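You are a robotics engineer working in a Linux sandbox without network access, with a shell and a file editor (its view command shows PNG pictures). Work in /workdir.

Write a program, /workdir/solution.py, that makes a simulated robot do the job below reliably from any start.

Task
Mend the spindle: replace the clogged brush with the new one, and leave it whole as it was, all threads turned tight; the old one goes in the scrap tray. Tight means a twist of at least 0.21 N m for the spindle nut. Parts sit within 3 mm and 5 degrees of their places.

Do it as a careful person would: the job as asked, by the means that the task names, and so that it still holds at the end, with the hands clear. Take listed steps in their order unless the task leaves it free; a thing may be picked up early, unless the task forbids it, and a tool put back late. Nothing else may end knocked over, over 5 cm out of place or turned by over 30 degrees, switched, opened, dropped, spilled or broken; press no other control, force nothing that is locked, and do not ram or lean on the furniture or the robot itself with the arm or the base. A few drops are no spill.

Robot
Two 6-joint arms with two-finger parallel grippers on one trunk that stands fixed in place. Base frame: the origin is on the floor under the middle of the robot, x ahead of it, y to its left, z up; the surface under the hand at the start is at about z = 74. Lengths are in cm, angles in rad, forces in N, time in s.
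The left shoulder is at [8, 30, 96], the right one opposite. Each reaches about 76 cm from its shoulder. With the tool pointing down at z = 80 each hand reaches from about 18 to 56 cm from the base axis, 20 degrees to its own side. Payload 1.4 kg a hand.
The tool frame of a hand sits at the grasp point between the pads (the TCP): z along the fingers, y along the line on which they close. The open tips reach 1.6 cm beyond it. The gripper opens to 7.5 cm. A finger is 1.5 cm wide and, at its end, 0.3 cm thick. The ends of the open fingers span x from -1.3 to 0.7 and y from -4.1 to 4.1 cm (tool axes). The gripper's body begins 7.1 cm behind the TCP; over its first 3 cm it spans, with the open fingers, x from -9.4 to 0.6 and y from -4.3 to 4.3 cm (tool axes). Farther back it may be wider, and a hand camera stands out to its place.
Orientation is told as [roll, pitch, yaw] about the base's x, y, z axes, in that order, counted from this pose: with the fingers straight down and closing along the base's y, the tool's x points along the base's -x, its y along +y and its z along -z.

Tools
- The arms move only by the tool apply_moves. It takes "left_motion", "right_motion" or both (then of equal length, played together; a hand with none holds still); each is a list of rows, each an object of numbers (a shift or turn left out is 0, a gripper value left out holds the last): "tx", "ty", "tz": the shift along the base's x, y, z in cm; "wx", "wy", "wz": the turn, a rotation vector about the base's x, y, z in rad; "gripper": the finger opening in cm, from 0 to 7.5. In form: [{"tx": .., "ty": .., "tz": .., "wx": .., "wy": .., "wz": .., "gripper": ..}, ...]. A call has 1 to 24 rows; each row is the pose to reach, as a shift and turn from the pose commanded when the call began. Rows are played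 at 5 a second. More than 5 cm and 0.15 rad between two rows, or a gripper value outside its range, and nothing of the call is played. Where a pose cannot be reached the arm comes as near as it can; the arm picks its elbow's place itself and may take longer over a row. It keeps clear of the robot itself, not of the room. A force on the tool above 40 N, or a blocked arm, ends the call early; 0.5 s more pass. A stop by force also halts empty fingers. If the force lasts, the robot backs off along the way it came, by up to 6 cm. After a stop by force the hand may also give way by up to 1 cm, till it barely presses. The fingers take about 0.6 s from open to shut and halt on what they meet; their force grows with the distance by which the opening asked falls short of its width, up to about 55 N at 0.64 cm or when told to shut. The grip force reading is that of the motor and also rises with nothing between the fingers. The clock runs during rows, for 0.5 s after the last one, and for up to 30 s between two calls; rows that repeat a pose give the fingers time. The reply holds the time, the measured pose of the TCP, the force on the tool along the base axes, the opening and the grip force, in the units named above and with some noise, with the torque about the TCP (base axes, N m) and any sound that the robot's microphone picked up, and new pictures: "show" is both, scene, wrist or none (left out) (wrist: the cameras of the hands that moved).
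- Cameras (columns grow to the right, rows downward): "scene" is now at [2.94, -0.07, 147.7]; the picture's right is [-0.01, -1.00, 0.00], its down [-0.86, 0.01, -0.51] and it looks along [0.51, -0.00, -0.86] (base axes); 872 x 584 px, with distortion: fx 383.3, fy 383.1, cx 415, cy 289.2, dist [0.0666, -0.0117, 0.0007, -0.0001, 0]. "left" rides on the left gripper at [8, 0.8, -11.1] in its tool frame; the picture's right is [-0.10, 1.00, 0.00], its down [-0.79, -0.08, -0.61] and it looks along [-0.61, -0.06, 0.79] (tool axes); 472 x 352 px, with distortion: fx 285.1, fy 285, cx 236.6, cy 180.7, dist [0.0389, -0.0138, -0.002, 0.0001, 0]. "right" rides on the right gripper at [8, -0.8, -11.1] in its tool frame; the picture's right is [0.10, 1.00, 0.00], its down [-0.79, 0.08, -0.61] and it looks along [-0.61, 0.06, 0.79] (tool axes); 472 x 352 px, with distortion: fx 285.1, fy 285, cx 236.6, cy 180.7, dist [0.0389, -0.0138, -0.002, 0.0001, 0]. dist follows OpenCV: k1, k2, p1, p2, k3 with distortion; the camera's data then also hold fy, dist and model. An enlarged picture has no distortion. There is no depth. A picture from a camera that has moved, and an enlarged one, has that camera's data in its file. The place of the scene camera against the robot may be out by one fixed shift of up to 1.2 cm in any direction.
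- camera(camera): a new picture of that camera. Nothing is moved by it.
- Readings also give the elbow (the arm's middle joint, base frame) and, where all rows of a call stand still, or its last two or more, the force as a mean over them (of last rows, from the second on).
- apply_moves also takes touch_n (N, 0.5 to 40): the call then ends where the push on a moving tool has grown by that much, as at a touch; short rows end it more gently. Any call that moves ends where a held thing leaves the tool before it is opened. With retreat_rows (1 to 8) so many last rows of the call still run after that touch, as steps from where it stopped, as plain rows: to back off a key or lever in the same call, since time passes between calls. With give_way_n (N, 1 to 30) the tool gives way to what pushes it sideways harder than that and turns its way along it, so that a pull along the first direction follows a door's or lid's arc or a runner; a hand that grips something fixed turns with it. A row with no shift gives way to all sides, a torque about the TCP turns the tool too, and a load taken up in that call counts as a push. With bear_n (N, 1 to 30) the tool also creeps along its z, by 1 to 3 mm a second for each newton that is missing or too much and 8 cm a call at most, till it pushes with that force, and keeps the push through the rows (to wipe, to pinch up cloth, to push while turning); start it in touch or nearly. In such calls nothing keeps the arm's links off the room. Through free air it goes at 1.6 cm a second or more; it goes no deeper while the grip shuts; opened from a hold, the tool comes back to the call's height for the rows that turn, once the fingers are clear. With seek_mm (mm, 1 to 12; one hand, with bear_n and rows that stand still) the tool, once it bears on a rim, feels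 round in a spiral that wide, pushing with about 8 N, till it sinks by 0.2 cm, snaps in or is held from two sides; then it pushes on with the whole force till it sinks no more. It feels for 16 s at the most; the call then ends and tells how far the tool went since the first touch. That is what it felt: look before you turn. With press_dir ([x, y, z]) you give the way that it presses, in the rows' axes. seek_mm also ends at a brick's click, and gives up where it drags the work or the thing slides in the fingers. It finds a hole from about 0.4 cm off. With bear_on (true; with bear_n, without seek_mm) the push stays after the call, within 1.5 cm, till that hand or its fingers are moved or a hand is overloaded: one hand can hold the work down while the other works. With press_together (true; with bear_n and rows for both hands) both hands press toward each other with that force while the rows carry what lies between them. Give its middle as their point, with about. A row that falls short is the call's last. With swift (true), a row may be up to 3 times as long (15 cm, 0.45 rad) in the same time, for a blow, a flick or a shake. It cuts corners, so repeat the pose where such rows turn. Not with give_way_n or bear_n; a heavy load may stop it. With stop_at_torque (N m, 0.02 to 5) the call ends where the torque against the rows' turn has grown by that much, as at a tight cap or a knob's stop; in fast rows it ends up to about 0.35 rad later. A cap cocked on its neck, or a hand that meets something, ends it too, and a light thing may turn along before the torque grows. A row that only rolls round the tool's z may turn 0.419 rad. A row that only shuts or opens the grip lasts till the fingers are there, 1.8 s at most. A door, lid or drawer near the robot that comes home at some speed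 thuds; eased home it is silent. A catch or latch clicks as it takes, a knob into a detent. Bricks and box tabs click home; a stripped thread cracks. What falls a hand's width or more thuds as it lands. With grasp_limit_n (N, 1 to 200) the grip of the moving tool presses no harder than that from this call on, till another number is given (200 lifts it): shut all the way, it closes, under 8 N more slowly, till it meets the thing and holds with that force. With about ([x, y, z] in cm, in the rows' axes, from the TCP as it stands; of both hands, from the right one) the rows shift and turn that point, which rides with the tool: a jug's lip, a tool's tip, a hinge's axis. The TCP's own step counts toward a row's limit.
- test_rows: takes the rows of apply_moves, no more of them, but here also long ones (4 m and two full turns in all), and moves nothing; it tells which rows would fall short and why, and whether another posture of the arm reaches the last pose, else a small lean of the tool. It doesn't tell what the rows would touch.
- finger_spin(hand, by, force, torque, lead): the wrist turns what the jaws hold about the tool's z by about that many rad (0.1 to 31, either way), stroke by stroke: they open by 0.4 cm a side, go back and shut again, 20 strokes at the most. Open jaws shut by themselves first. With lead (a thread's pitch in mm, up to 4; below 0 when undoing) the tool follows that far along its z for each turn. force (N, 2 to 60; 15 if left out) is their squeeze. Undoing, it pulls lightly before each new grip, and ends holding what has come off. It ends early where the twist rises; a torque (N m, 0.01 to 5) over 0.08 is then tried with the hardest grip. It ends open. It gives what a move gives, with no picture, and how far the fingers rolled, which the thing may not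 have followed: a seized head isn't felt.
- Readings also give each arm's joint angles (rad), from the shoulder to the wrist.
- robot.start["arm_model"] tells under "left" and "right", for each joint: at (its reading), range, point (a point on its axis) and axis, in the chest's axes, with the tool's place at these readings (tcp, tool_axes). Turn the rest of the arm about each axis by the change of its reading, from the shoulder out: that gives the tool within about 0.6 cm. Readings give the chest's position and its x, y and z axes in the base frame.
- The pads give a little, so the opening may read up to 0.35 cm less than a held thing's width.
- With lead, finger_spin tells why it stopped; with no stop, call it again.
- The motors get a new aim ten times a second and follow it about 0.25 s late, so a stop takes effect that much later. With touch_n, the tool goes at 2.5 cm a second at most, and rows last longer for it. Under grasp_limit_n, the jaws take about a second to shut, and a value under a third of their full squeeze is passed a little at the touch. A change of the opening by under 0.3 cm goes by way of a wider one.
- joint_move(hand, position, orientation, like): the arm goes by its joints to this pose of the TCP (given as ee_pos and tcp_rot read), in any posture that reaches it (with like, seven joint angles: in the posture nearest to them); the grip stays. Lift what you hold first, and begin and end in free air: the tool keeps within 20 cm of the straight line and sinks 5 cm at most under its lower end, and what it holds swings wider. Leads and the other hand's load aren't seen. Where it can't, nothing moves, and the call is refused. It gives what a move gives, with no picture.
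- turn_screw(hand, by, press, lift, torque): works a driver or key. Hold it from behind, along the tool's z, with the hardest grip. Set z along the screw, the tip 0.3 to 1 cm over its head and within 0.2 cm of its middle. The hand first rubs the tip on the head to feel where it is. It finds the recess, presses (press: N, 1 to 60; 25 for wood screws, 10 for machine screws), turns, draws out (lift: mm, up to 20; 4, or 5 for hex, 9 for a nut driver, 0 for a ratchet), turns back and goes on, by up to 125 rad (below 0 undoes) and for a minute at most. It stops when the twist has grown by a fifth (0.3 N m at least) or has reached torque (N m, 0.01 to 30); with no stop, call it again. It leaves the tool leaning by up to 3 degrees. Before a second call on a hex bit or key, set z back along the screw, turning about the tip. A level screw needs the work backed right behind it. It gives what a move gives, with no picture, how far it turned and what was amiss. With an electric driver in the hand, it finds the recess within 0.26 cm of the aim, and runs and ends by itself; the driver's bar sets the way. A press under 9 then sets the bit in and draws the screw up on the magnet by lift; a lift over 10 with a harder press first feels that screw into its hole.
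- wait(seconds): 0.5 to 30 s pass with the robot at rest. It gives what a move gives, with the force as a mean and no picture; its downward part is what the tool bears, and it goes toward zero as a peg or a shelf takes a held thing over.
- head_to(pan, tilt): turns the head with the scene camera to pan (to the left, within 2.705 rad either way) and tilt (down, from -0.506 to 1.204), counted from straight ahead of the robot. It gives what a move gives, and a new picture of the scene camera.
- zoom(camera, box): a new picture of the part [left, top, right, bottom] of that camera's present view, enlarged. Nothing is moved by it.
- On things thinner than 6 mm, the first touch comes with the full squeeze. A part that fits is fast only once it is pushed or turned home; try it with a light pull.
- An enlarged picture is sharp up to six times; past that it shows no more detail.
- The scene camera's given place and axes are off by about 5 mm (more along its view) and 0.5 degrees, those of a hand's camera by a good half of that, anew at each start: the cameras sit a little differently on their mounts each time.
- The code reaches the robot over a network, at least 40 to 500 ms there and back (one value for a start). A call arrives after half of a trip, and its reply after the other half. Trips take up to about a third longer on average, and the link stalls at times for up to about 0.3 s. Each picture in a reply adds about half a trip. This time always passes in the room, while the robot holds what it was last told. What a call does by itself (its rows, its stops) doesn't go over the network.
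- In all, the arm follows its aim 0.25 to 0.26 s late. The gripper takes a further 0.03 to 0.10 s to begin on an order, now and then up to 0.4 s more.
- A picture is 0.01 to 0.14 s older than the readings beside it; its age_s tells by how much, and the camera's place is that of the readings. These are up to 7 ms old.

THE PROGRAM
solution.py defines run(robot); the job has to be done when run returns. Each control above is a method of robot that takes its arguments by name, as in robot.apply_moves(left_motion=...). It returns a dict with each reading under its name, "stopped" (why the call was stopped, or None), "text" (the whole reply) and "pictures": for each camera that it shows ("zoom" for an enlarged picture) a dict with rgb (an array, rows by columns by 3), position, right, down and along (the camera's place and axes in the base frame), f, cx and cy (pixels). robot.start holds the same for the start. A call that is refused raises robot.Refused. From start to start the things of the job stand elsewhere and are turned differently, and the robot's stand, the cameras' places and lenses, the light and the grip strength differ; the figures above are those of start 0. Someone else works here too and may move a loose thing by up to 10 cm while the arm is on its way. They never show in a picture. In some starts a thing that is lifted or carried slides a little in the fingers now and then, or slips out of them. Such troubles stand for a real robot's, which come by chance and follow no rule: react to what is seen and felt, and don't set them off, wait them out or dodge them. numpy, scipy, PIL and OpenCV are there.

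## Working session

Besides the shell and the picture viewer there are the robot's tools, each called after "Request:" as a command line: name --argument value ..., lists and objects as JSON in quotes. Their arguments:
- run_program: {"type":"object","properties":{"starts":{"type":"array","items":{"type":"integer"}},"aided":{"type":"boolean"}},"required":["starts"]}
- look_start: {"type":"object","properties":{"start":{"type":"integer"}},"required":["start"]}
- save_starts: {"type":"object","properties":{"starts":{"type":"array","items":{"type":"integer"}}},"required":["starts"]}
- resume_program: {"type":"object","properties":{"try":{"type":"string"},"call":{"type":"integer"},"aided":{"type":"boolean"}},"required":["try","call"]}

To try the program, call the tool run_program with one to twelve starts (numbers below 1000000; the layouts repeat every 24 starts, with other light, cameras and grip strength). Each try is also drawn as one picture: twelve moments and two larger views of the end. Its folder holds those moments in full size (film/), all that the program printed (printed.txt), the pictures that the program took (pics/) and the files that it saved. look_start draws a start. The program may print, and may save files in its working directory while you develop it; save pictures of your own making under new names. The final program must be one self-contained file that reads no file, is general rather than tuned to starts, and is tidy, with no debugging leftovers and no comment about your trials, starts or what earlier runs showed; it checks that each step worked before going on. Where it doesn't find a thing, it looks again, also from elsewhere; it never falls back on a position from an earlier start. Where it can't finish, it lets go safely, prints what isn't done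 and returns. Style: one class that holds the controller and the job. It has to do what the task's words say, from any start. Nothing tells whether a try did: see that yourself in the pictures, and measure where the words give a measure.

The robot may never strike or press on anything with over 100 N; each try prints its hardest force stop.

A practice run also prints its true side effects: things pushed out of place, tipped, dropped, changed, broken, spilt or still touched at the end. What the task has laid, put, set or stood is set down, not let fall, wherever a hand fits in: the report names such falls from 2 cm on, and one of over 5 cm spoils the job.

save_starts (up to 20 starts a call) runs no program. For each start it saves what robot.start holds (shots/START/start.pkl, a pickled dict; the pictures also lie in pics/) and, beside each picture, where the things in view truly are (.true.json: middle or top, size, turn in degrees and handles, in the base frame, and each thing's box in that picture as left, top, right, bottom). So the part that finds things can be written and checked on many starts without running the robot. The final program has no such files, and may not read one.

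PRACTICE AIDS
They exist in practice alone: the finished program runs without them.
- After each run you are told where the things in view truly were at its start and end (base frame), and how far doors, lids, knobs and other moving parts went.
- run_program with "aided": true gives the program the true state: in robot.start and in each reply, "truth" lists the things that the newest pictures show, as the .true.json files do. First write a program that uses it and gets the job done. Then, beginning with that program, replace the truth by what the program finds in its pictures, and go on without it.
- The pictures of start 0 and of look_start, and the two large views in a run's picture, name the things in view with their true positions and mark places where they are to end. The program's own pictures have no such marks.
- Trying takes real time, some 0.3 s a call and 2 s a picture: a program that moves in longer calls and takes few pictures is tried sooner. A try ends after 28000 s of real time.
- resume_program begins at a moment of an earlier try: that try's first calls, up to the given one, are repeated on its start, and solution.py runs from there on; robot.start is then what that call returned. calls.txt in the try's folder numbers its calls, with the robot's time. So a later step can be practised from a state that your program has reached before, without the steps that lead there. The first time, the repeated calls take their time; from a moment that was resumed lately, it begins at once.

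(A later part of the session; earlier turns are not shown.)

```bash
cd /workdir && cat src/e_*.py src/f_*.py
```

```text
# ---------------------------------------------------------------------------- the table from above

CELL = 0.25
STAND_EDGE, STAND_TOP = 16.5, 88.5
LEAFLET_LEAN = 26 * DEG
MAT_MIDDLE = np.array([38.0, 0.0, TABLE])
MAP_Y, MAP_X = np.meshgrid(np.arange(-48, 48, CELL), np.arange(18, 72, CELL))


def distance_from(point):
    """How far each cell of the map is from a point."""
    return np.hypot(MAP_X - point[0], MAP_Y - point[1])


def table_map(view):
    """A view laid flat on the table: the log tone of each cell, and whether it is seen."""
    pixels = project(view, np.dstack([MAP_X, MAP_Y, 0 * MAP_X + TABLE]))
    return log_tone(sample(view.rgb, pixels), 0.8), in_sight(view, pixels)


def mat_tone(view, cells):
    """The mat's tone in a view, from cells of the map of which many show it."""
    tone, seen = table_map(view)
    tone = tone[cells & seen]
    if len(tone) < 100:
        return None
    warmth = tone[:, 0] - tone[:, 2]
    return np.median(tone[warmth < np.percentile(warmth, 25) + 0.05], axis=0)


def colour_map(view):
    tone, seen = table_map(view)
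    masks = {name: mask & seen for name, mask in colours(tone - view.mat).items()}
    return SimpleNamespace(eye=view.pose[:3, 3], tone=tone, seen=seen, masks=masks)


def patches(mask, least):
    """The cells (x, y) of each patch of a mask that is at least so many square cm, largest first."""
    closed = cv2.morphologyEx(mask.astype(np.uint8), cv2.MORPH_CLOSE, np.ones((5, 5)))
    opened = cv2.morphologyEx(closed, cv2.MORPH_OPEN, np.ones((3, 3)))
    count, labels, stats, _ = cv2.connectedComponentsWithStats(opened)
    order = sorted(range(1, count), key=lambda k: -stats[k, 4])
    return [np.c_[MAP_X[labels == k], MAP_Y[labels == k]] for k in order if stats[k, 4] * CELL ** 2 >= least]


def footing(flat, spot, height):
    """Where a thing stands whose point at this height shows at that spot of the map."""
    eye = flat.eye
    return np.r_[eye[:2] + (spot - eye[:2]) * (1 - height / (eye[2] - TABLE)), TABLE]


def find_leaflet(flat):
    """The leaflet's lower edge as a frame (x pointing behind it) and the half width it may take up."""
    mat, white = flat.masks["mat"], flat.masks["white"]
    edge = np.roll(mat, 3, 0) & ~np.roll(white, 1, 0) & white & (MAP_X > 36)
    cells = np.c_[MAP_X[edge], MAP_Y[edge]]
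    best = np.zeros((0, 2)), 0.0
    for yaw in np.arange(-30, 30.1, 1) * DEG:
        local = cells @ about(2, yaw)[:2, :2]
        for depth in np.unique(np.round(local[:, 0] * 2) / 2):
            near = local[abs(local[:, 0] - depth) < 0.4]
            if len(near) > len(best[0]):
                best = near, yaw
    line, yaw = best
    if len(line) * CELL < 12:
        return None
    low, high = np.percentile(line[:, 1], [3, 97])
    middle = about(2, yaw) @ [line[:, 0].mean(), (low + high) / 2, TABLE]
    return SimpleNamespace(pose=pose(middle, about(2, yaw)), half=max(21.0, 42.0 - (high - low) / 2))


def behind(leaflet, eye, margin):
    """Mask of the map's cells that the leaflet, with its drawings of the parts, may cover,
    less a margin along its lower edge."""
    if leaflet is None:
        return np.zeros(MAP_X.shape, bool)
    local = carry(inverse(leaflet.pose), np.dstack([MAP_X, MAP_Y, 0 * MAP_X + TABLE]))
    eye = carry(inverse(leaflet.pose), eye)
    crossing = local[..., 1] + (eye[1] - local[..., 1]) * local[..., 0] / np.maximum(local[..., 0] - eye[0], 1)
    return (local[..., 0] > 0.4 * margin - 0.3) & (abs(crossing) < leaflet.half + 2)


# ---------------------------------------------------------------------------- loose parts

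def resting(thing, spot, heading=0.0, tip=0.0):
    """Poses of a part that rests with its middle over a spot, tipped by an angle along a heading."""
    height = thing.height / 2 * abs(np.cos(tip)) + thing.width / 2 * abs(np.sin(tip))
    return pose(spot + UP * height, about(2, heading) @ about(1, -tip)) @ pose(UP * -thing.height / 2)


def turned_over(thing):
    return pose(UP * thing.height, about(0, np.pi))


def middle_of(thing, frame):
    return carry(frame, UP * thing.height / 2)


def hull_of(thing, frame, margin):
    return cylinder(frame, thing.width / 2 + margin, -margin, thing.height + margin)


def squared(thing, grip):
    """The same grip, told with the part's y axis on the closing line and, if both of its
    ends are alike, with its top toward the hand."""
    if thing.underside is None and grip[2, 2] > 0:
        grip = grip @ turned_over(thing)
    across = np.cross([0, 1, 0], grip[:3, 2])
    across /= np.linalg.norm(across)
    return pose(grip[:3, 3], np.c_[across, np.cross(grip[:3, 2], across), grip[:3, 2]])


def centred(thing, grip):
    """The grip in which a part ends when the pads close on it."""
    turn = about(1, np.arctan2(grip[0, 2], grip[2, 2]))
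    return squared(thing, pose(middle_of(thing, grip) * [1, 0, 1], turn) @ pose(UP * -thing.height / 2))


def upright_tilt(grip):
    """The tilt of the hand at which a part in this grip is upright."""
    return float(np.arctan2(-grip[0, 2], -grip[2, 2]))


def shows(view, thing, frame):
    """Whether a view shows much of a part at this pose, and in red just if it is the red one of the two brushes."""
    hull = hull_of(thing, frame, 0.0)
    seen = silhouette(view, hull) & ~view.covered
    red = colours(log_tone(view.rgb, 1.5) - view.mat)["red"]
    area = cv2.contourArea(cv2.convexHull(project(view, hull).astype(np.float32)))
    return seen.sum() > 0.35 * area and ((seen & red).sum() > 0.2 * seen.sum()) == (thing.colour == "red")


def recognise(view, thing, spot):
    """The pose of a loose part near a spot, however it lies; None if the view does not show it."""
    points = np.vstack([cylinder(np.eye(4), radius, low, high) for low, high, radius, _ in thing.shape.solids])
    over = turned_over(thing)
    standing = fit_silhouette(view, thing.colour, points, [resting(thing, spot)])
    lying = fit_silhouette(view, thing.colour, points, resting(thing, spot, np.arange(12) * np.pi / 12, np.pi / 2))
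    middle, toward = middle_of(thing, lying.pose), view.pose[:3, 3] - spot
    trials = [(resting(thing, spot), spread([0.6, 0.6, 0.15], 0.5 * DEG)),
              (standing.pose, spread([0.3, 0.3, 0.25], 0.5 * DEG)),
              (shifted(standing.pose, UP * 0.5), spread(0.5, 10 * DEG))]
    for turn in np.array([0, -30, 30, -60, 60, 90]) * DEG:
        frame = twisted(lying.pose, np.array([0, 0, 0, 0, 0, turn]), middle)
        trials.append((frame if frame[:3, 2] @ toward > 0 else frame @ over,
                       spread([0.4, 0.4, 0.3], [2 * DEG, 2 * DEG, 10 * DEG])))
    sides = [(thing.shape, np.eye(4))] + ([(thing.underside, over)] if thing.underside else [])
    best, to_beat = None, 0.5
    for frame, prior in trials:
        for body, turn in sides:
            found = fit_shape(view, body, frame, prior, middle_of(thing, frame))
            if found.support > to_beat:
                best, to_beat = found.pose @ turn, found.support + 0.04
        if to_beat > 0.74:
            break
    if best is None and thing.underside is None and lying.support > 0.72 and lying.gain > standing.gain:
        return lying.pose
    return best


# ---------------------------------------------------------------------------- the job

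PITCH, THREAD_LENGTH = 0.125, 0.75
TIGHT_ENOUGH, TIGHTEN_TO = 0.32, 0.40
FULL_GRIP, TURNING_GRIP, CARRYING_GRIP = 200, 30, 14
EMPTY = 0.6
LEAST_TILT, MOST_TILT = -38 * DEG, 45 * DEG
USUAL_TILTS = np.array([12, 16, 20, 25, 30, 35]) * DEG
ALL_TILTS = np.r_[LEAST_TILT, np.array([-30, -20, -10, 0, 6]) * DEG, USUAL_TILTS, 40 * DEG, MOST_TILT]
ASIDES = np.arange(-90, 91, 10) * DEG
ROUNDS, STEPS, RETRIES = 16, 20, 4


class Setback(Exception):
    """A step did not work as planned; the job looks around and carries on from what it sees."""


def part(name, body, colour, width, height, seat, depth, place="spindle", goal="spindle", underside=None):
    """A round part.  Its seat is its height on the spindle; the fingertips reach to a depth below its middle.
    Its place is one of spindle, hand, table, tray and lost; rise is how high it sits above its seat;
    missed_at lists the points where a close look or the fingers did not find it."""
    return SimpleNamespace(name=name, shape=body, underside=underside, colour=colour, width=width, height=height,
                           seat=seat, depth=depth, opening=min(WIDE_OPEN, width + 2.6), goal=goal,
                           place=place, pose=None, rise=0.0, missed_at=[])


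def tilt_cost(tilt, tip):
    """Cost of an unusual tilt of the hand, and of a tip with which a part has to be put down."""
    return 3 * (np.hypot(1, (tilt / DEG - 12) / 16) - 1) + 0.3 * abs(tip) / DEG


class SpindleJob:
    def __init__(self, robot):
        self.robot = robot
        self.readings = dict(robot.start)
        self.arms = [self.describe_arm(name) for name in ("left", "right")]
        self.new = part("new brush", BRUSH_SHAPE, "red", 5.43, 4.0, 9.2, 0.8, place="lost")
        self.old = part("clogged brush", BRUSH_SHAPE, "dark", 5.43, 4.0, 9.2, 0.8, goal="tray")
        self.flange = part("clamp flange", FLANGE_SHAPE, "blue", 4.1, 1.1, 13.2, 0.35)
        self.nut = part("spindle nut", NUT_SHAPE, "grey", 2.75, 1.6, 14.3, 0.4, underside=NUT_UNDERSIDE)
        self.parts = [self.new, self.old, self.flange, self.nut]
        self.head = SimpleNamespace(lens=None, correction=np.eye(4), mat=None, first_tone=None)
        self.spindle = self.tray = self.leaflet = self.free_mat = None
        self.tight = False

    # ------------------------------------------------------------------------ moving

    def describe_arm(self, name):
        points = np.array(self.readings["arm_model"][name]["point"]) + self.readings["chest position"]
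        arm = SimpleNamespace(name=name, base=np.r_[points[0, :2], points[1, 2]], sightings=[],
                              held=None, grip=None, mat=None, mount_known=False,
                              lens=self.readings["pictures"][name])
        arm.aim = self.reading(arm)
        arm.mount = arm.given_mount = inverse(arm.aim) @ camera_pose(arm.lens)
        return arm

    def call(self, control, **arguments):
        reply = getattr(self.robot, control)(**arguments)
        self.readings.update(reply)
        return reply

    def reading(self, arm):
        roll, pitch, yaw = self.readings[arm.name + "_tcp_rot"]
        turn = about(2, yaw) @ about(1, pitch) @ about(0, roll) @ FINGERS_DOWN
        return pose(self.readings[arm.name + "_ee_pos"], turn)

    def tool(self, arm):
        return true_pose(arm, self.reading(arm))

    def width(self, arm):
        return self.readings[arm.name + "_grip_width"]

    def twist_felt(self, arm):
        """The torque about the vertical that the hand feels, positive when it is held back tightening."""
        return self.readings[arm.name + "_wrist_torque"][2]

    def play(self, arm, readings, opening=None, **options):
        """Move from the arm's last aim through these readings, one a row.  Tells why it stopped, if it did."""
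        size = int(np.ceil(len(readings) / np.ceil(len(readings) / 24)))
        for first in range(0, len(readings), size):
            batch = readings[first:first + size]
            rows = [dict(zip(("tx", "ty", "tz", "wx", "wy", "wz"), map(float, twist_between(arm.aim, row))))
                    for row in batch]
            if opening is not None:
                rows[0]["gripper"] = float(opening)
            stopped = self.call("apply_moves", **{arm.name + "_motion": rows}, **options)["stopped"]
            arm.aim = self.reading(arm) if stopped else batch[-1]
            if stopped:
                return stopped
        return None

    def glide(self, arm, *tools, pace=3.0, rest=0, **options):
        """Move straight from pose to pose at pace cm a row, then stand still for some rows."""
        rows = [arm.aim]
        for tool in tools:
            goal = reading_for(arm, tool)
            twist = twist_between(rows[-1], goal)
            length = max(np.linalg.norm(twist[:3]) / pace, np.linalg.norm(twist[3:]) / 0.14)
            rows += list(straight(rows[-1], goal, eased(length)))
        return self.play(arm, rows[1:] + rows[-1:] * rest, **options)

    def nudge(self, arm, shift, pace=0.5, rest=2, **options):
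        """Shift the arm's aim, keeping whatever load it has."""
        shares = eased(np.linalg.norm(shift) / pace)
        rows = [shifted(arm.aim, share * np.asarray(shift)) for share in shares]
        return self.play(arm, rows + rows[-1:] * rest, **options)

    def open_hand(self, arm, opening):
        self.play(arm, [arm.aim] * 2, opening)
        arm.held = None

    def shut_hand(self, arm, thing, force):
        self.play(arm, [arm.aim] * 3, 0, grasp_limit_n=force)
        if not self.feels(arm, thing):
            raise Setback(f"the fingers did not shut on the {thing.name}")

    def squeeze(self, arm, force):
        if self.play(arm, [arm.aim] * 2, 0, grasp_limit_n=force) or self.width(arm) < EMPTY:
            raise Setback(f"the {arm.held.name} has left the fingers")

    def feels(self, arm, thing):
        return -0.45 < self.width(arm) - thing.width < 0.3

    def loose(self, but=None):
        return [each for each in self.parts if each.place in ("table", "tray") and each is not but]

    def gaps(self, tools, balls, taking=None):
        """Least distance of balls that ride on the tool from each thing in the room, the spindle's column first."""
        points = balls[:, :3] @ np.swapaxes(tools[..., :3, :3], -1, -2) + tools[..., None, :3, 3]
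        height = points[..., 2] - TABLE

        def post(point, radius, top):
            return np.maximum(np.linalg.norm(points[..., :2] - point[:2], axis=-1) - radius, height - top)

        def box(frame, half):
            return (abs(carry(inverse(frame), points)[..., :2]) - half).max(-1)

        column = [(4.0, 6.8), (2.0, 9.2), (0.6, SHAFT_TIP)]
        column += [(each.width / 2, each.seat + each.rise + each.height) for each in self.parts
                   if each.place in ("spindle", "lost") and each is not taking]
        plate = [np.maximum(box(self.spindle, SPINDLE.plate[:2]), height - SPINDLE.plate[3])]
        plate += [post(carry(self.spindle, [x, y, 0]), 0.6, 1.55) for x, y in BOLTS]
        gaps = [np.min([post(self.shaft_point(0), *level) for level in column], axis=0), np.min(plate, axis=0),
                np.maximum(points[..., 0] - STAND_EDGE, points[..., 2] - STAND_TOP)]
        for each in self.loose(but=taking):
            hull, middle = hull_of(each, each.pose, 0.0), middle_of(each, each.pose)
            gaps.append(post(middle, np.linalg.norm((hull - middle)[:, :2], axis=1).max(), hull[:, 2].max() - TABLE))
        if self.tray is not None:
            gaps.append(np.maximum(abs(box(self.tray, TRAY_HALF) + 0.15) - 0.15, height - TRAY_RIM))
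        if self.leaflet is not None:
            local = carry(inverse(self.leaflet.pose), points)
            face = height * np.sin(LEAFLET_LEAN) - (local[..., 0] + 0.7) * np.cos(LEAFLET_LEAN)
            gaps.append(np.max([face, height - 27, abs(local[..., 1]) - self.leaflet.half], axis=0))
        return np.stack([(gap - balls[:, 3]).min(-1) for gap in gaps], axis=-1)

    def headroom(self, tools, balls):
        """Least height of balls that ride on the tool above the table."""
        return (tools[..., 2, :3] @ balls[:, :3].T - balls[:, 3]).min(-1) + tools[..., 2, 3] - TABLE

    def slack(self, arm, tools):
        return posture(arm.base, reading_for(arm, tools)).slack

    def riders(self, arm, opening):
        """Balls that fill out the hand and the underside of what it holds."""
        balls = hand_balls(max(self.width(arm), opening or 0))
        if arm.held is None:
            return balls
        rim = cylinder(arm.grip, arm.held.width / 2 - 0.5, 0.5, arm.held.height - 0.5)[::2]
        ends = carry(arm.grip, [[0, 0, 0.5], [0, 0, arm.held.height - 0.5]])
        return np.vstack([balls, np.c_[np.vstack([rim, ends]), np.full(len(rim) + 2, 0.5)]])

    def heading_to(self, arm, point):
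        return float(np.arctan2(point[1] - arm.base[1], point[0] - arm.base[0]))

    def hand_heading(self, arm):
        return heading_of(self.tool(arm))

    def route(self, arm, goal, balls, easing):
        """Tool poses, one a row, on the best clear way to a pose; None if there is none.  A held part is
        kept low over the table.  easing (0 to 1) tells how far the hand takes an easy tilt on the way."""
        ends = np.array([true_pose(arm, arm.aim), goal])
        angles = Rotation.from_matrix(ends[:, :3, :3] @ FINGERS_DOWN).as_euler("xyz")
        ahead = np.array([self.heading_to(arm, end[:3, 3]) for end in ends])
        angles[:, 2] = ahead + wrap(angles[:, 2] - ahead)

        def tools_at(ways):
            """Poses for rows of: the share of the way across, the height, a pull toward the shoulder."""
            blend = np.c_[1 - ways[:, 0], ways[:, 0]]
            points, turns = blend @ ends[:, :3, 3], blend @ angles
            turns[:, 1] -= easing * np.sin(np.pi * ways[:, 0]) ** 0.5 * (turns[:, 1] + 20 * DEG)
            back = (arm.base - points)[:, :2]
            points = np.c_[points[:, :2] + back * (ways[:, 2] / np.linalg.norm(back, axis=1))[:, None], ways[:, 1]]
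            return pose(points, Rotation.from_euler("xyz", turns).as_matrix() @ FINGERS_DOWN)

        across = np.linalg.norm(ends[1, :2, 3] - ends[0, :2, 3])
        shares = np.linspace(0, 1, 2 + int(max(across / 1.6, np.ptp(angles, axis=0).max() / 0.12, 16 * easing)))
        heights = np.unique(np.r_[TABLE + np.arange(3, 28, 1.5), ends[:, 2, 3]])
        grid = np.stack(np.meshgrid(shares, heights, np.arange(0, 12.1, 2), indexing="ij"), axis=-1)
        first, last = (0, heights.searchsorted(ends[0, 2, 3]), 0), (-1, heights.searchsorted(ends[1, 2, 3]), 0)
        tools = tools_at(grid.reshape(-1, 3)).reshape(grid.shape[:3] + (4, 4))
        gaps, slack, above = self.gaps(tools, balls), self.slack(arm, tools), self.headroom(tools, balls)
        cost = 1 + 3 * (np.maximum(0, 1.8 - gaps) ** 2).sum(-1) + 40 * np.maximum(0, 0.08 - slack)
        cost += abs(above - 4.5) / 3 if arm.held else np.maximum(0, 7 - above) / 2
        cost[(gaps < np.minimum(0.5, np.minimum(gaps[first], gaps[last]) - 0.1)).any(-1)
             | (slack < min(0.0, slack[first], slack[last])) | (above < min(1.5, above[first], above[last]))] = np.inf
        way = cheapest_way(tools[..., :3, 3], cost, first, last)
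        if way is None:
            return None
        way = grid[tuple(way.T)]
        way[1:-1] = gaussian_filter1d(way, 0.7, axis=0, mode="nearest")[1:-1]
        way = np.array([np.interp(np.arange(0, len(way) - 0.99, 0.125), np.arange(len(way)), each) for each in way.T])
        tools = tools_at(way.T)
        steps = np.array([twist_between(a, b) for a, b in zip(tools, tools[1:])])
        rows = np.maximum(np.linalg.norm(steps[:, :3], axis=1) / (2.0 if arm.held else 3.2),
                          np.linalg.norm(steps[:, 3:], axis=1) / 0.12)
        reached = np.r_[0, np.cumsum(rows + 1e-6)]
        return tools[np.minimum(reached.searchsorted(eased(reached[-1]) * reached[-1]), len(tools) - 1)]

    def travel(self, arm, goal, opening=None, rest=0):
        """Go to a pose by a clear way within reach."""
        balls = self.riders(arm, opening)
        tools = self.route(arm, goal, balls, 0)
        if tools is None:
            tools = self.route(arm, goal, balls, 1)
        if tools is None:
            raise Setback("there is no clear way for the hand")
        rows = list(reading_for(arm, tools))
        stopped = self.play(arm, rows + rows[-1:] * rest, opening)
        if stopped:
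            raise Setback(f"the hand was stopped on its way ({stopped})")
        lag = twist_between(arm.aim, self.reading(arm))
        if rest:
            arm.aim = twisted(arm.aim, lag * (1.0 if np.linalg.norm(lag[:3]) > 1.5 else 0.2))

    def park(self, arm):
        heading = np.sign(arm.base[1]) * 30 * DEG
        goal = hand_over(arm.base + about(2, heading) @ [23, 0, 0], heading, 10 * DEG)
        if np.linalg.norm(self.tool(arm)[:3, 3] - goal[:3, 3]) < 4:
            return
        if self.spindle is None:
            self.glide(arm, goal, pace=4.0)
        else:
            self.travel(arm, goal)
```

```bash
cd /workdir && cat src/g_*.py
```

```text
    # ------------------------------------------------------------------------ seeing

    def enlarge(self, camera, lens, frame, point, width):
        """An undistorted picture that shows about so many cm around a point."""
        size = np.array(np.shape(lens["rgb"])[1::-1])
        local = carry(inverse(frame), point)
        depth = max(local[2], 1.0)
        half = size / size[0] * np.clip(lens["f"] * width / depth, size[0] / 6, size[0]) / 2
        middle = np.clip([lens["cx"], lens["cy"]] + lens["f"] * local[:2] / depth, half, size - half)
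        box = [int(round(value)) for value in np.r_[middle - half, middle + half]]
        return self.call("zoom", camera=camera, box=box)["pictures"]["zoom"]

    def head_view(self, point, width):
        head = self.head
        picture = self.enlarge("scene", head.lens, head.correction @ camera_pose(head.lens), point, width)
        view = make_view(picture, head.correction @ camera_pose(picture), head.mat)
        return without(view, [(x, y, STAND_TOP - 0.5) for x in (5, STAND_EDGE) for y in (-45, 45)])

    def hand_view(self, arm, point, width, mask=True):
        """The hand camera's view of a point, with the tool's pose at that moment.
        The hand and what it holds are masked, unless told otherwise."""
        picture = self.enlarge(arm.name, arm.lens, self.tool(arm) @ arm.mount, point, width)
        reading = camera_pose(picture) @ inverse(arm.given_mount)
        tool = true_pose(arm, reading)
        view = make_view(picture, tool @ arm.mount, arm.mat)
        view.tool, view.reading = tool, reading
        return without(view, *[carry(tool, block) for block in hand_blocks(self.width(arm)) if mask])

    def view_past_load(self, arm, point, width):
        view = self.hand_view(arm, point, width)
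        return without(view, hull_of(arm.held, view.tool @ arm.grip, 0.25))

    def without_known(self, view, but=None):
        """A view in which the spindle's column and the other loose parts are masked."""
        column = [cylinder(self.spindle, max(r0, r1) + 0.1, max(low, 1.2), high)
                  for low, high, r0, r1 in self.spindle_shape().solids]
        hulls = column + [hull_of(each, each.pose, 0.1) for each in self.loose(but)]
        return without(view, *[hull for hull in hulls if carry(inverse(view.pose), hull)[:, 2].min() > 1])

    def learn_mount(self, arm):
        """Find where the camera truly sits on the hand from how it sees the open fingers."""
        if arm.mount_known:
            return
        view = self.hand_view(arm, self.tool(arm)[:3, 3], 16, mask=False)
        edges = finger_edges(self.width(arm))
        found = fit(view, lambda eye: edges, view.tool, spread(0.3, 0.25 * DEG), view.tool[:3, 3])
        if found.support > 0.65:
            arm.mount, arm.mount_known = inverse(found.pose) @ view.pose, True

    def shaft_point(self, height):
        return carry(self.spindle, [0, 0, height])

    def spindle_shape(self, but=None):
        return stacked(SPINDLE, [each for each in self.parts if each.place == "spindle" and each is not but])

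    def sight_spindle(self, arm, view, but=None):
        """Correct the arm's readings by where its camera sees the spindle.  Gives the fit, if any."""
        error, prior = expected_error(arm, view.reading), error_doubt(arm, view.reading) + spread(0.1, 0.4 * DEG)
        found = fit_shape(view, self.spindle_shape(but), self.spindle, prior, view.tool[:3, 3])
        if found.support < 0.5:
            return None
        firmness = np.linalg.inv(found.cov) - np.linalg.inv(prior)
        measured = twist_between(view.reading, self.spindle @ inverse(found.pose) @ view.tool)
        evidence = np.linalg.inv(found.cov) @ (measured - error) + firmness @ error
        soften = np.linalg.inv(np.eye(6) + firmness @ spread(0.03, 0.08 * DEG))
        add_sighting(arm, view.reading, soften @ firmness, soften @ evidence)
        found.now = true_pose(arm, view.reading) @ inverse(view.tool) @ found.pose
        return found

    def go_to_look(self, arm, point, aside, tilt, back):
        """Bring the open fingers to some cm short of a point, headed so many degrees aside from the way
        to it, or as near to that as the arm reaches.  False if there is no room there."""
        ahead = self.heading_to(arm, point)
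        heading = ahead + aside * DEG
        for short in range(15):
            fingertips = point - about(2, heading) @ [back, 0, 0] - about(2, ahead) @ [short, 0, 0]
            goal = hand_over(fingertips, heading, tilt * DEG)
            if self.slack(arm, goal) > 0.05 and self.gaps(goal, hand_balls(WIDE_OPEN)).min() > 2:
                self.travel(arm, goal, WIDE_OPEN, rest=2)
                return True
        return False

    def ready(self, arm):
        """Have the other arm out of the way, and this one's errors known from looks at the spindle."""
        for other in self.arms:
            if other is not arm:
                self.park(other)
        for height, *stance in [(21, 0, 22, 9), (19, -55, 16, 6), (19, 55, 16, 6),
                                (14, 0, 35, 12), (18, -30, 30, 10), (18, 30, 30, 10)]:
            if len(arm.sightings) < 3 and self.go_to_look(arm, self.shaft_point(height), *stance):
                self.learn_mount(arm)
                view = self.hand_view(arm, self.shaft_point(9), 40)
                if arm.mount_known and self.sight_spindle(arm, view) and arm.mat is None:
                    arm.mat = mat_tone(self.without_known(view), self.free_mat)
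        if len(arm.sightings) < 2 or arm.mat is None:
            raise Setback(f"the {arm.name} hand's camera did not find the spindle")

    def inspect_grip(self, arm):
        """See how the held part lies between the fingers.  False if the camera cannot make it out."""
        thing = arm.held
        if self.width(arm) < EMPTY:
            raise Setback(f"the {thing.name} has left the fingers")
        if not self.feels(arm, thing) or not -90 * DEG < upright_tilt(arm.grip) < 38 * DEG:
            return False
        view = self.hand_view(arm, middle_of(thing, self.tool(arm) @ arm.grip), thing.width + 5)
        axes = block_diag(view.tool[:3, :3], view.tool[:3, :3])
        best = None
        for slide, turn in ((0.35, 5), (0.8, 10), (0.8, 25)):
            prior = axes @ spread([slide, 0.06, slide], np.array([1, turn, 1]) * DEG) @ axes.T
            found = fit_shape(view, thing.shape, view.tool @ arm.grip, prior, carry(view.tool, FINGERTIP))
            if found.support > (best.support + 0.05 if best else 0.45):
                best = found
            if best and best.support > 0.62:
                break
        if best:
            arm.grip = squared(thing, inverse(view.tool) @ best.pose)
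        return best is not None

    def see_on_shaft(self, arm, thing, *rises):
        """Look for a part on the shaft, near one of these heights above its seat, and note where it is."""
        view = self.hand_view(arm, self.shaft_point(thing.seat - 1 + np.mean(rises)), 17 + np.ptp(rises))
        low, high = thing.seat + min(rises) - 0.3, thing.seat + max(rises) + thing.height + 0.4
        seen = self.sight_spindle(arm, without(view, cylinder(self.spindle, thing.width / 2 + 0.2, low, high)), thing)
        if seen is None:
            raise Setback("the hand's camera did not find the spindle")
        frames = [seen.pose @ pose(UP * (thing.seat + rise)) for rise in rises]
        prior = spread([0.02, 0.02, 0.35], 0.7 * DEG)
        found = max((fit_shape(view, thing.shape, frame, prior, frame[:3, 3]) for frame in frames),
                    key=lambda each: each.support)
        if found.support < 0.45 or not shows(view, thing, found.pose):
            thing.place = "lost"
            return False
        thing.place, thing.rise = "spindle", carry(inverse(seen.pose), found.pose[:3, 3])[2] - thing.seat
        return True

    def check_on_shaft(self, arm, thing, rise):
        if not self.see_on_shaft(arm, thing, rise):
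            raise Setback(f"the {thing.name} is not seen on the shaft")

    def in_tray(self, points):
        return self.tray is not None and (abs(carry(inverse(self.tray), points)[..., :2]) < TRAY_HALF).all()

    def ground(self, point):
        """The spot under a point: on the spindle's plate, in the tray or on the table."""
        on_plate = (abs(carry(inverse(self.spindle), point)[:2]) < SPINDLE.plate[:2]).all()
        return np.r_[point[:2], TABLE + (SPINDLE.plate[3] if on_plate else TRAY_FLOOR * self.in_tray(point))]

    def see_loose(self, look, thing, point):
        """Look for a part near a point, in a view taken by look(point, width), and note where it is."""
        spot = self.ground(point)
        view = self.without_known(look(spot + UP * thing.height / 2, thing.width + 9), but=thing)
        found = recognise(view, thing, spot)
        if found is None or not shows(view, thing, found):
            thing.place = "lost"
            return False
        thing.place, thing.pose = "tray" if self.in_tray(hull_of(thing, found, -0.6)) else "table", found
        thing.rise = 0.0
        return True

    def check_loose(self, arm, thing, point):
        if not self.see_loose(partial(self.hand_view, arm), thing, point):
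            thing.missed_at.append(point[:2])
            raise Setback(f"the {thing.name} is not where it was")

    def mat_is_bare(self, arm, spot):
        """Whether the hand's camera sees nothing but the mat where the held part is to go."""
        flat = colour_map(self.without_known(self.view_past_load(arm, spot, 24)))
        other = flat.seen & ~flat.masks["mat"] & (distance_from(spot) < arm.held.width / 2 + 1.2)
        return not patches(other, 3)

    def likely_spots(self, view, thing, cells=True):
        """Spots where a view shows a patch of a part's colour and size."""
        flat = colour_map(self.without_known(view, but=thing))
        mask = flat.masks[thing.colour] & cells & ~behind(self.leaflet, flat.eye, thing.height)
        size = thing.width * (thing.width + thing.height) / 1.3
        found = [each for each in patches(mask, size / 5) if len(each) * CELL ** 2 < 5 * size]
        found.sort(key=lambda each: abs(np.log(len(each) * CELL ** 2 / size)))
        return [footing(flat, each.mean(0), thing.height / 2) for each in found[:4]]

    def see_tray(self, view, guess):
        frames = guess @ pose(np.zeros(3), about(2, np.arange(12) * np.pi / 12))
        found = fit_silhouette(view, "yellow", TRAY_CORNERS, frames)
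        if found.support > 0.75:
            self.tray = found.pose
        return found.support > 0.75

    def find_tray(self, look, view):
        """Look closer, by look(point, width), at the yellow patches of a view.  True if one is the tray."""
        flat = colour_map(view)
        found = patches(flat.masks["yellow"] & ~behind(self.leaflet, flat.eye, 0.0), 40)
        guesses = [footing(flat, cells.mean(0), TRAY_RIM / 2) for cells in found[:2]]
        return any(self.see_tray(look(guess, 34), pose(guess)) for guess in guesses)

    def find_spindle(self):
        """Find the spindle with the head camera, and correct that camera's place by it."""
        head, prior = self.head, spread(0.7, np.array([0.3, 0.3, 3]) * DEG)
        for pan, tilt in ((0.0, 1.05), (0.0, 0.92), (0.2, 1.0), (-0.2, 1.0)):
            head.lens = self.call("head_to", pan=pan, tilt=tilt)["pictures"]["scene"]
            view = self.head_view(MAT_MIDDLE, 105)
            view.mat = head.mat = mat_tone(view, np.hypot(MAP_X - MAT_MIDDLE[0], MAP_Y / 2) < 14)
            flat = colour_map(view)
            green = flat.masks["green"] & ~behind(find_leaflet(flat), flat.eye, 0.0)
            for cells in sorted(patches(green, 50), key=lambda each: abs(each[:, 1].mean()))[:3]:
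                middle, _, angle = cv2.minAreaRect(cells.astype(np.float32))
                guess = pose(footing(flat, np.array(middle), 0.8), about(2, ((angle + 45) % 90 - 45) * DEG))
                view = self.head_view(carry(guess, UP * 7), 36)
                found = fit_shape(view, self.spindle_shape(), guess, prior, guess[:3, 3])
                if found.support > 0.5:
                    turn = about(2, np.arctan2(found.pose[1, 0], found.pose[0, 0]))
                    self.spindle = pose(np.r_[found.pose[:2, 3], TABLE], turn)
                    head.correction = self.spindle @ inverse(found.pose)
                    return
        raise Setback("the spindle is not to be seen")

    def survey(self):
        """Find everything: with the head while both arms are out of the way, then, if need be, with the hands."""
        for arm in self.arms:
            self.learn_mount(arm)
            self.park(arm)
        if self.spindle is None:
            self.find_spindle()
        view = self.head_view(MAT_MIDDLE, 105)
        flat = colour_map(view)
        self.leaflet = find_leaflet(flat) or self.leaflet
        self.free_mat = flat.masks["mat"] & ~behind(self.leaflet, flat.eye, 0.0)
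        if self.head.first_tone is None:
            self.head.first_tone = flat.tone
        changed = abs(flat.tone - self.head.first_tone).max(-1) > 0.12
        sought = [each for each in self.parts if each.place != "spindle"]
        for thing in sought:
            thing.place = "lost"
        self.tray = None
        self.find_tray(self.head_view, view)
        for thing in sought:
            spots = self.likely_spots(view, thing, changed if thing in (self.old, self.nut) else True)
            spots += [] if thing.pose is None else [middle_of(thing, thing.pose)]
            spots = [spot for spot in spots if all(np.linalg.norm(spot[:2] - each) > 1 for each in thing.missed_at)]
            if not any(self.see_loose(self.head_view, thing, spot) for spot in spots) and spots:
                thing.pose = pose(spots[0])
        if self.tray is None and not any(self.find_tray(*each) for each in self.look_around()):
            raise Setback("the scrap tray is nowhere to be seen")
        for thing in sought:
            if thing.place == "lost" and not self.search(thing):
                raise Setback(f"the {thing.name} is nowhere to be seen")

    def nearest_arms(self):
        return sorted(self.arms, key=lambda arm: (not arm.sightings, np.linalg.norm(arm.base - self.shaft_point(0))))

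    def look_around(self, *frames):
        """Take the hand cameras to these frames and around the spindle; gives each camera's look and a wide view."""
        points = [frame[:3, 3] for frame in frames if frame is not None]
        points += [self.shaft_point(0) + [x, y, 0] for x, y in ((7, 0), (-10, 0), (0, -18), (0, 18))]
        for arm in self.nearest_arms():
            self.ready(arm)
            for point, aside in product(points, (0, -60, 60)):
                if self.go_to_look(arm, np.r_[point[:2], TABLE + 14], aside, 0, 5):
                    yield partial(self.hand_view, arm), self.hand_view(arm, point, 90)

    def search(self, thing):
        """Look with the hand cameras for a part that the head did not see: on the shaft, then all around."""
        if not any(each.place == "spindle" and each.seat >= thing.seat for each in self.parts):
            arm = self.nearest_arms()[0]
            self.ready(arm)
            rises = np.arange(0, SHAFT_TIP - thing.seat - 0.3, 0.75)
            for aside in (0, 40):
                if self.go_to_look(arm, self.shaft_point(SHAFT_TIP + 3), aside, 15, 3):
                    if self.see_on_shaft(arm, thing, *rises):
                        return True
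        return any(self.see_loose(look, thing, spot) for look, view in self.look_around(thing.pose, self.tray)
                   for spot in self.likely_spots(view, thing))
```

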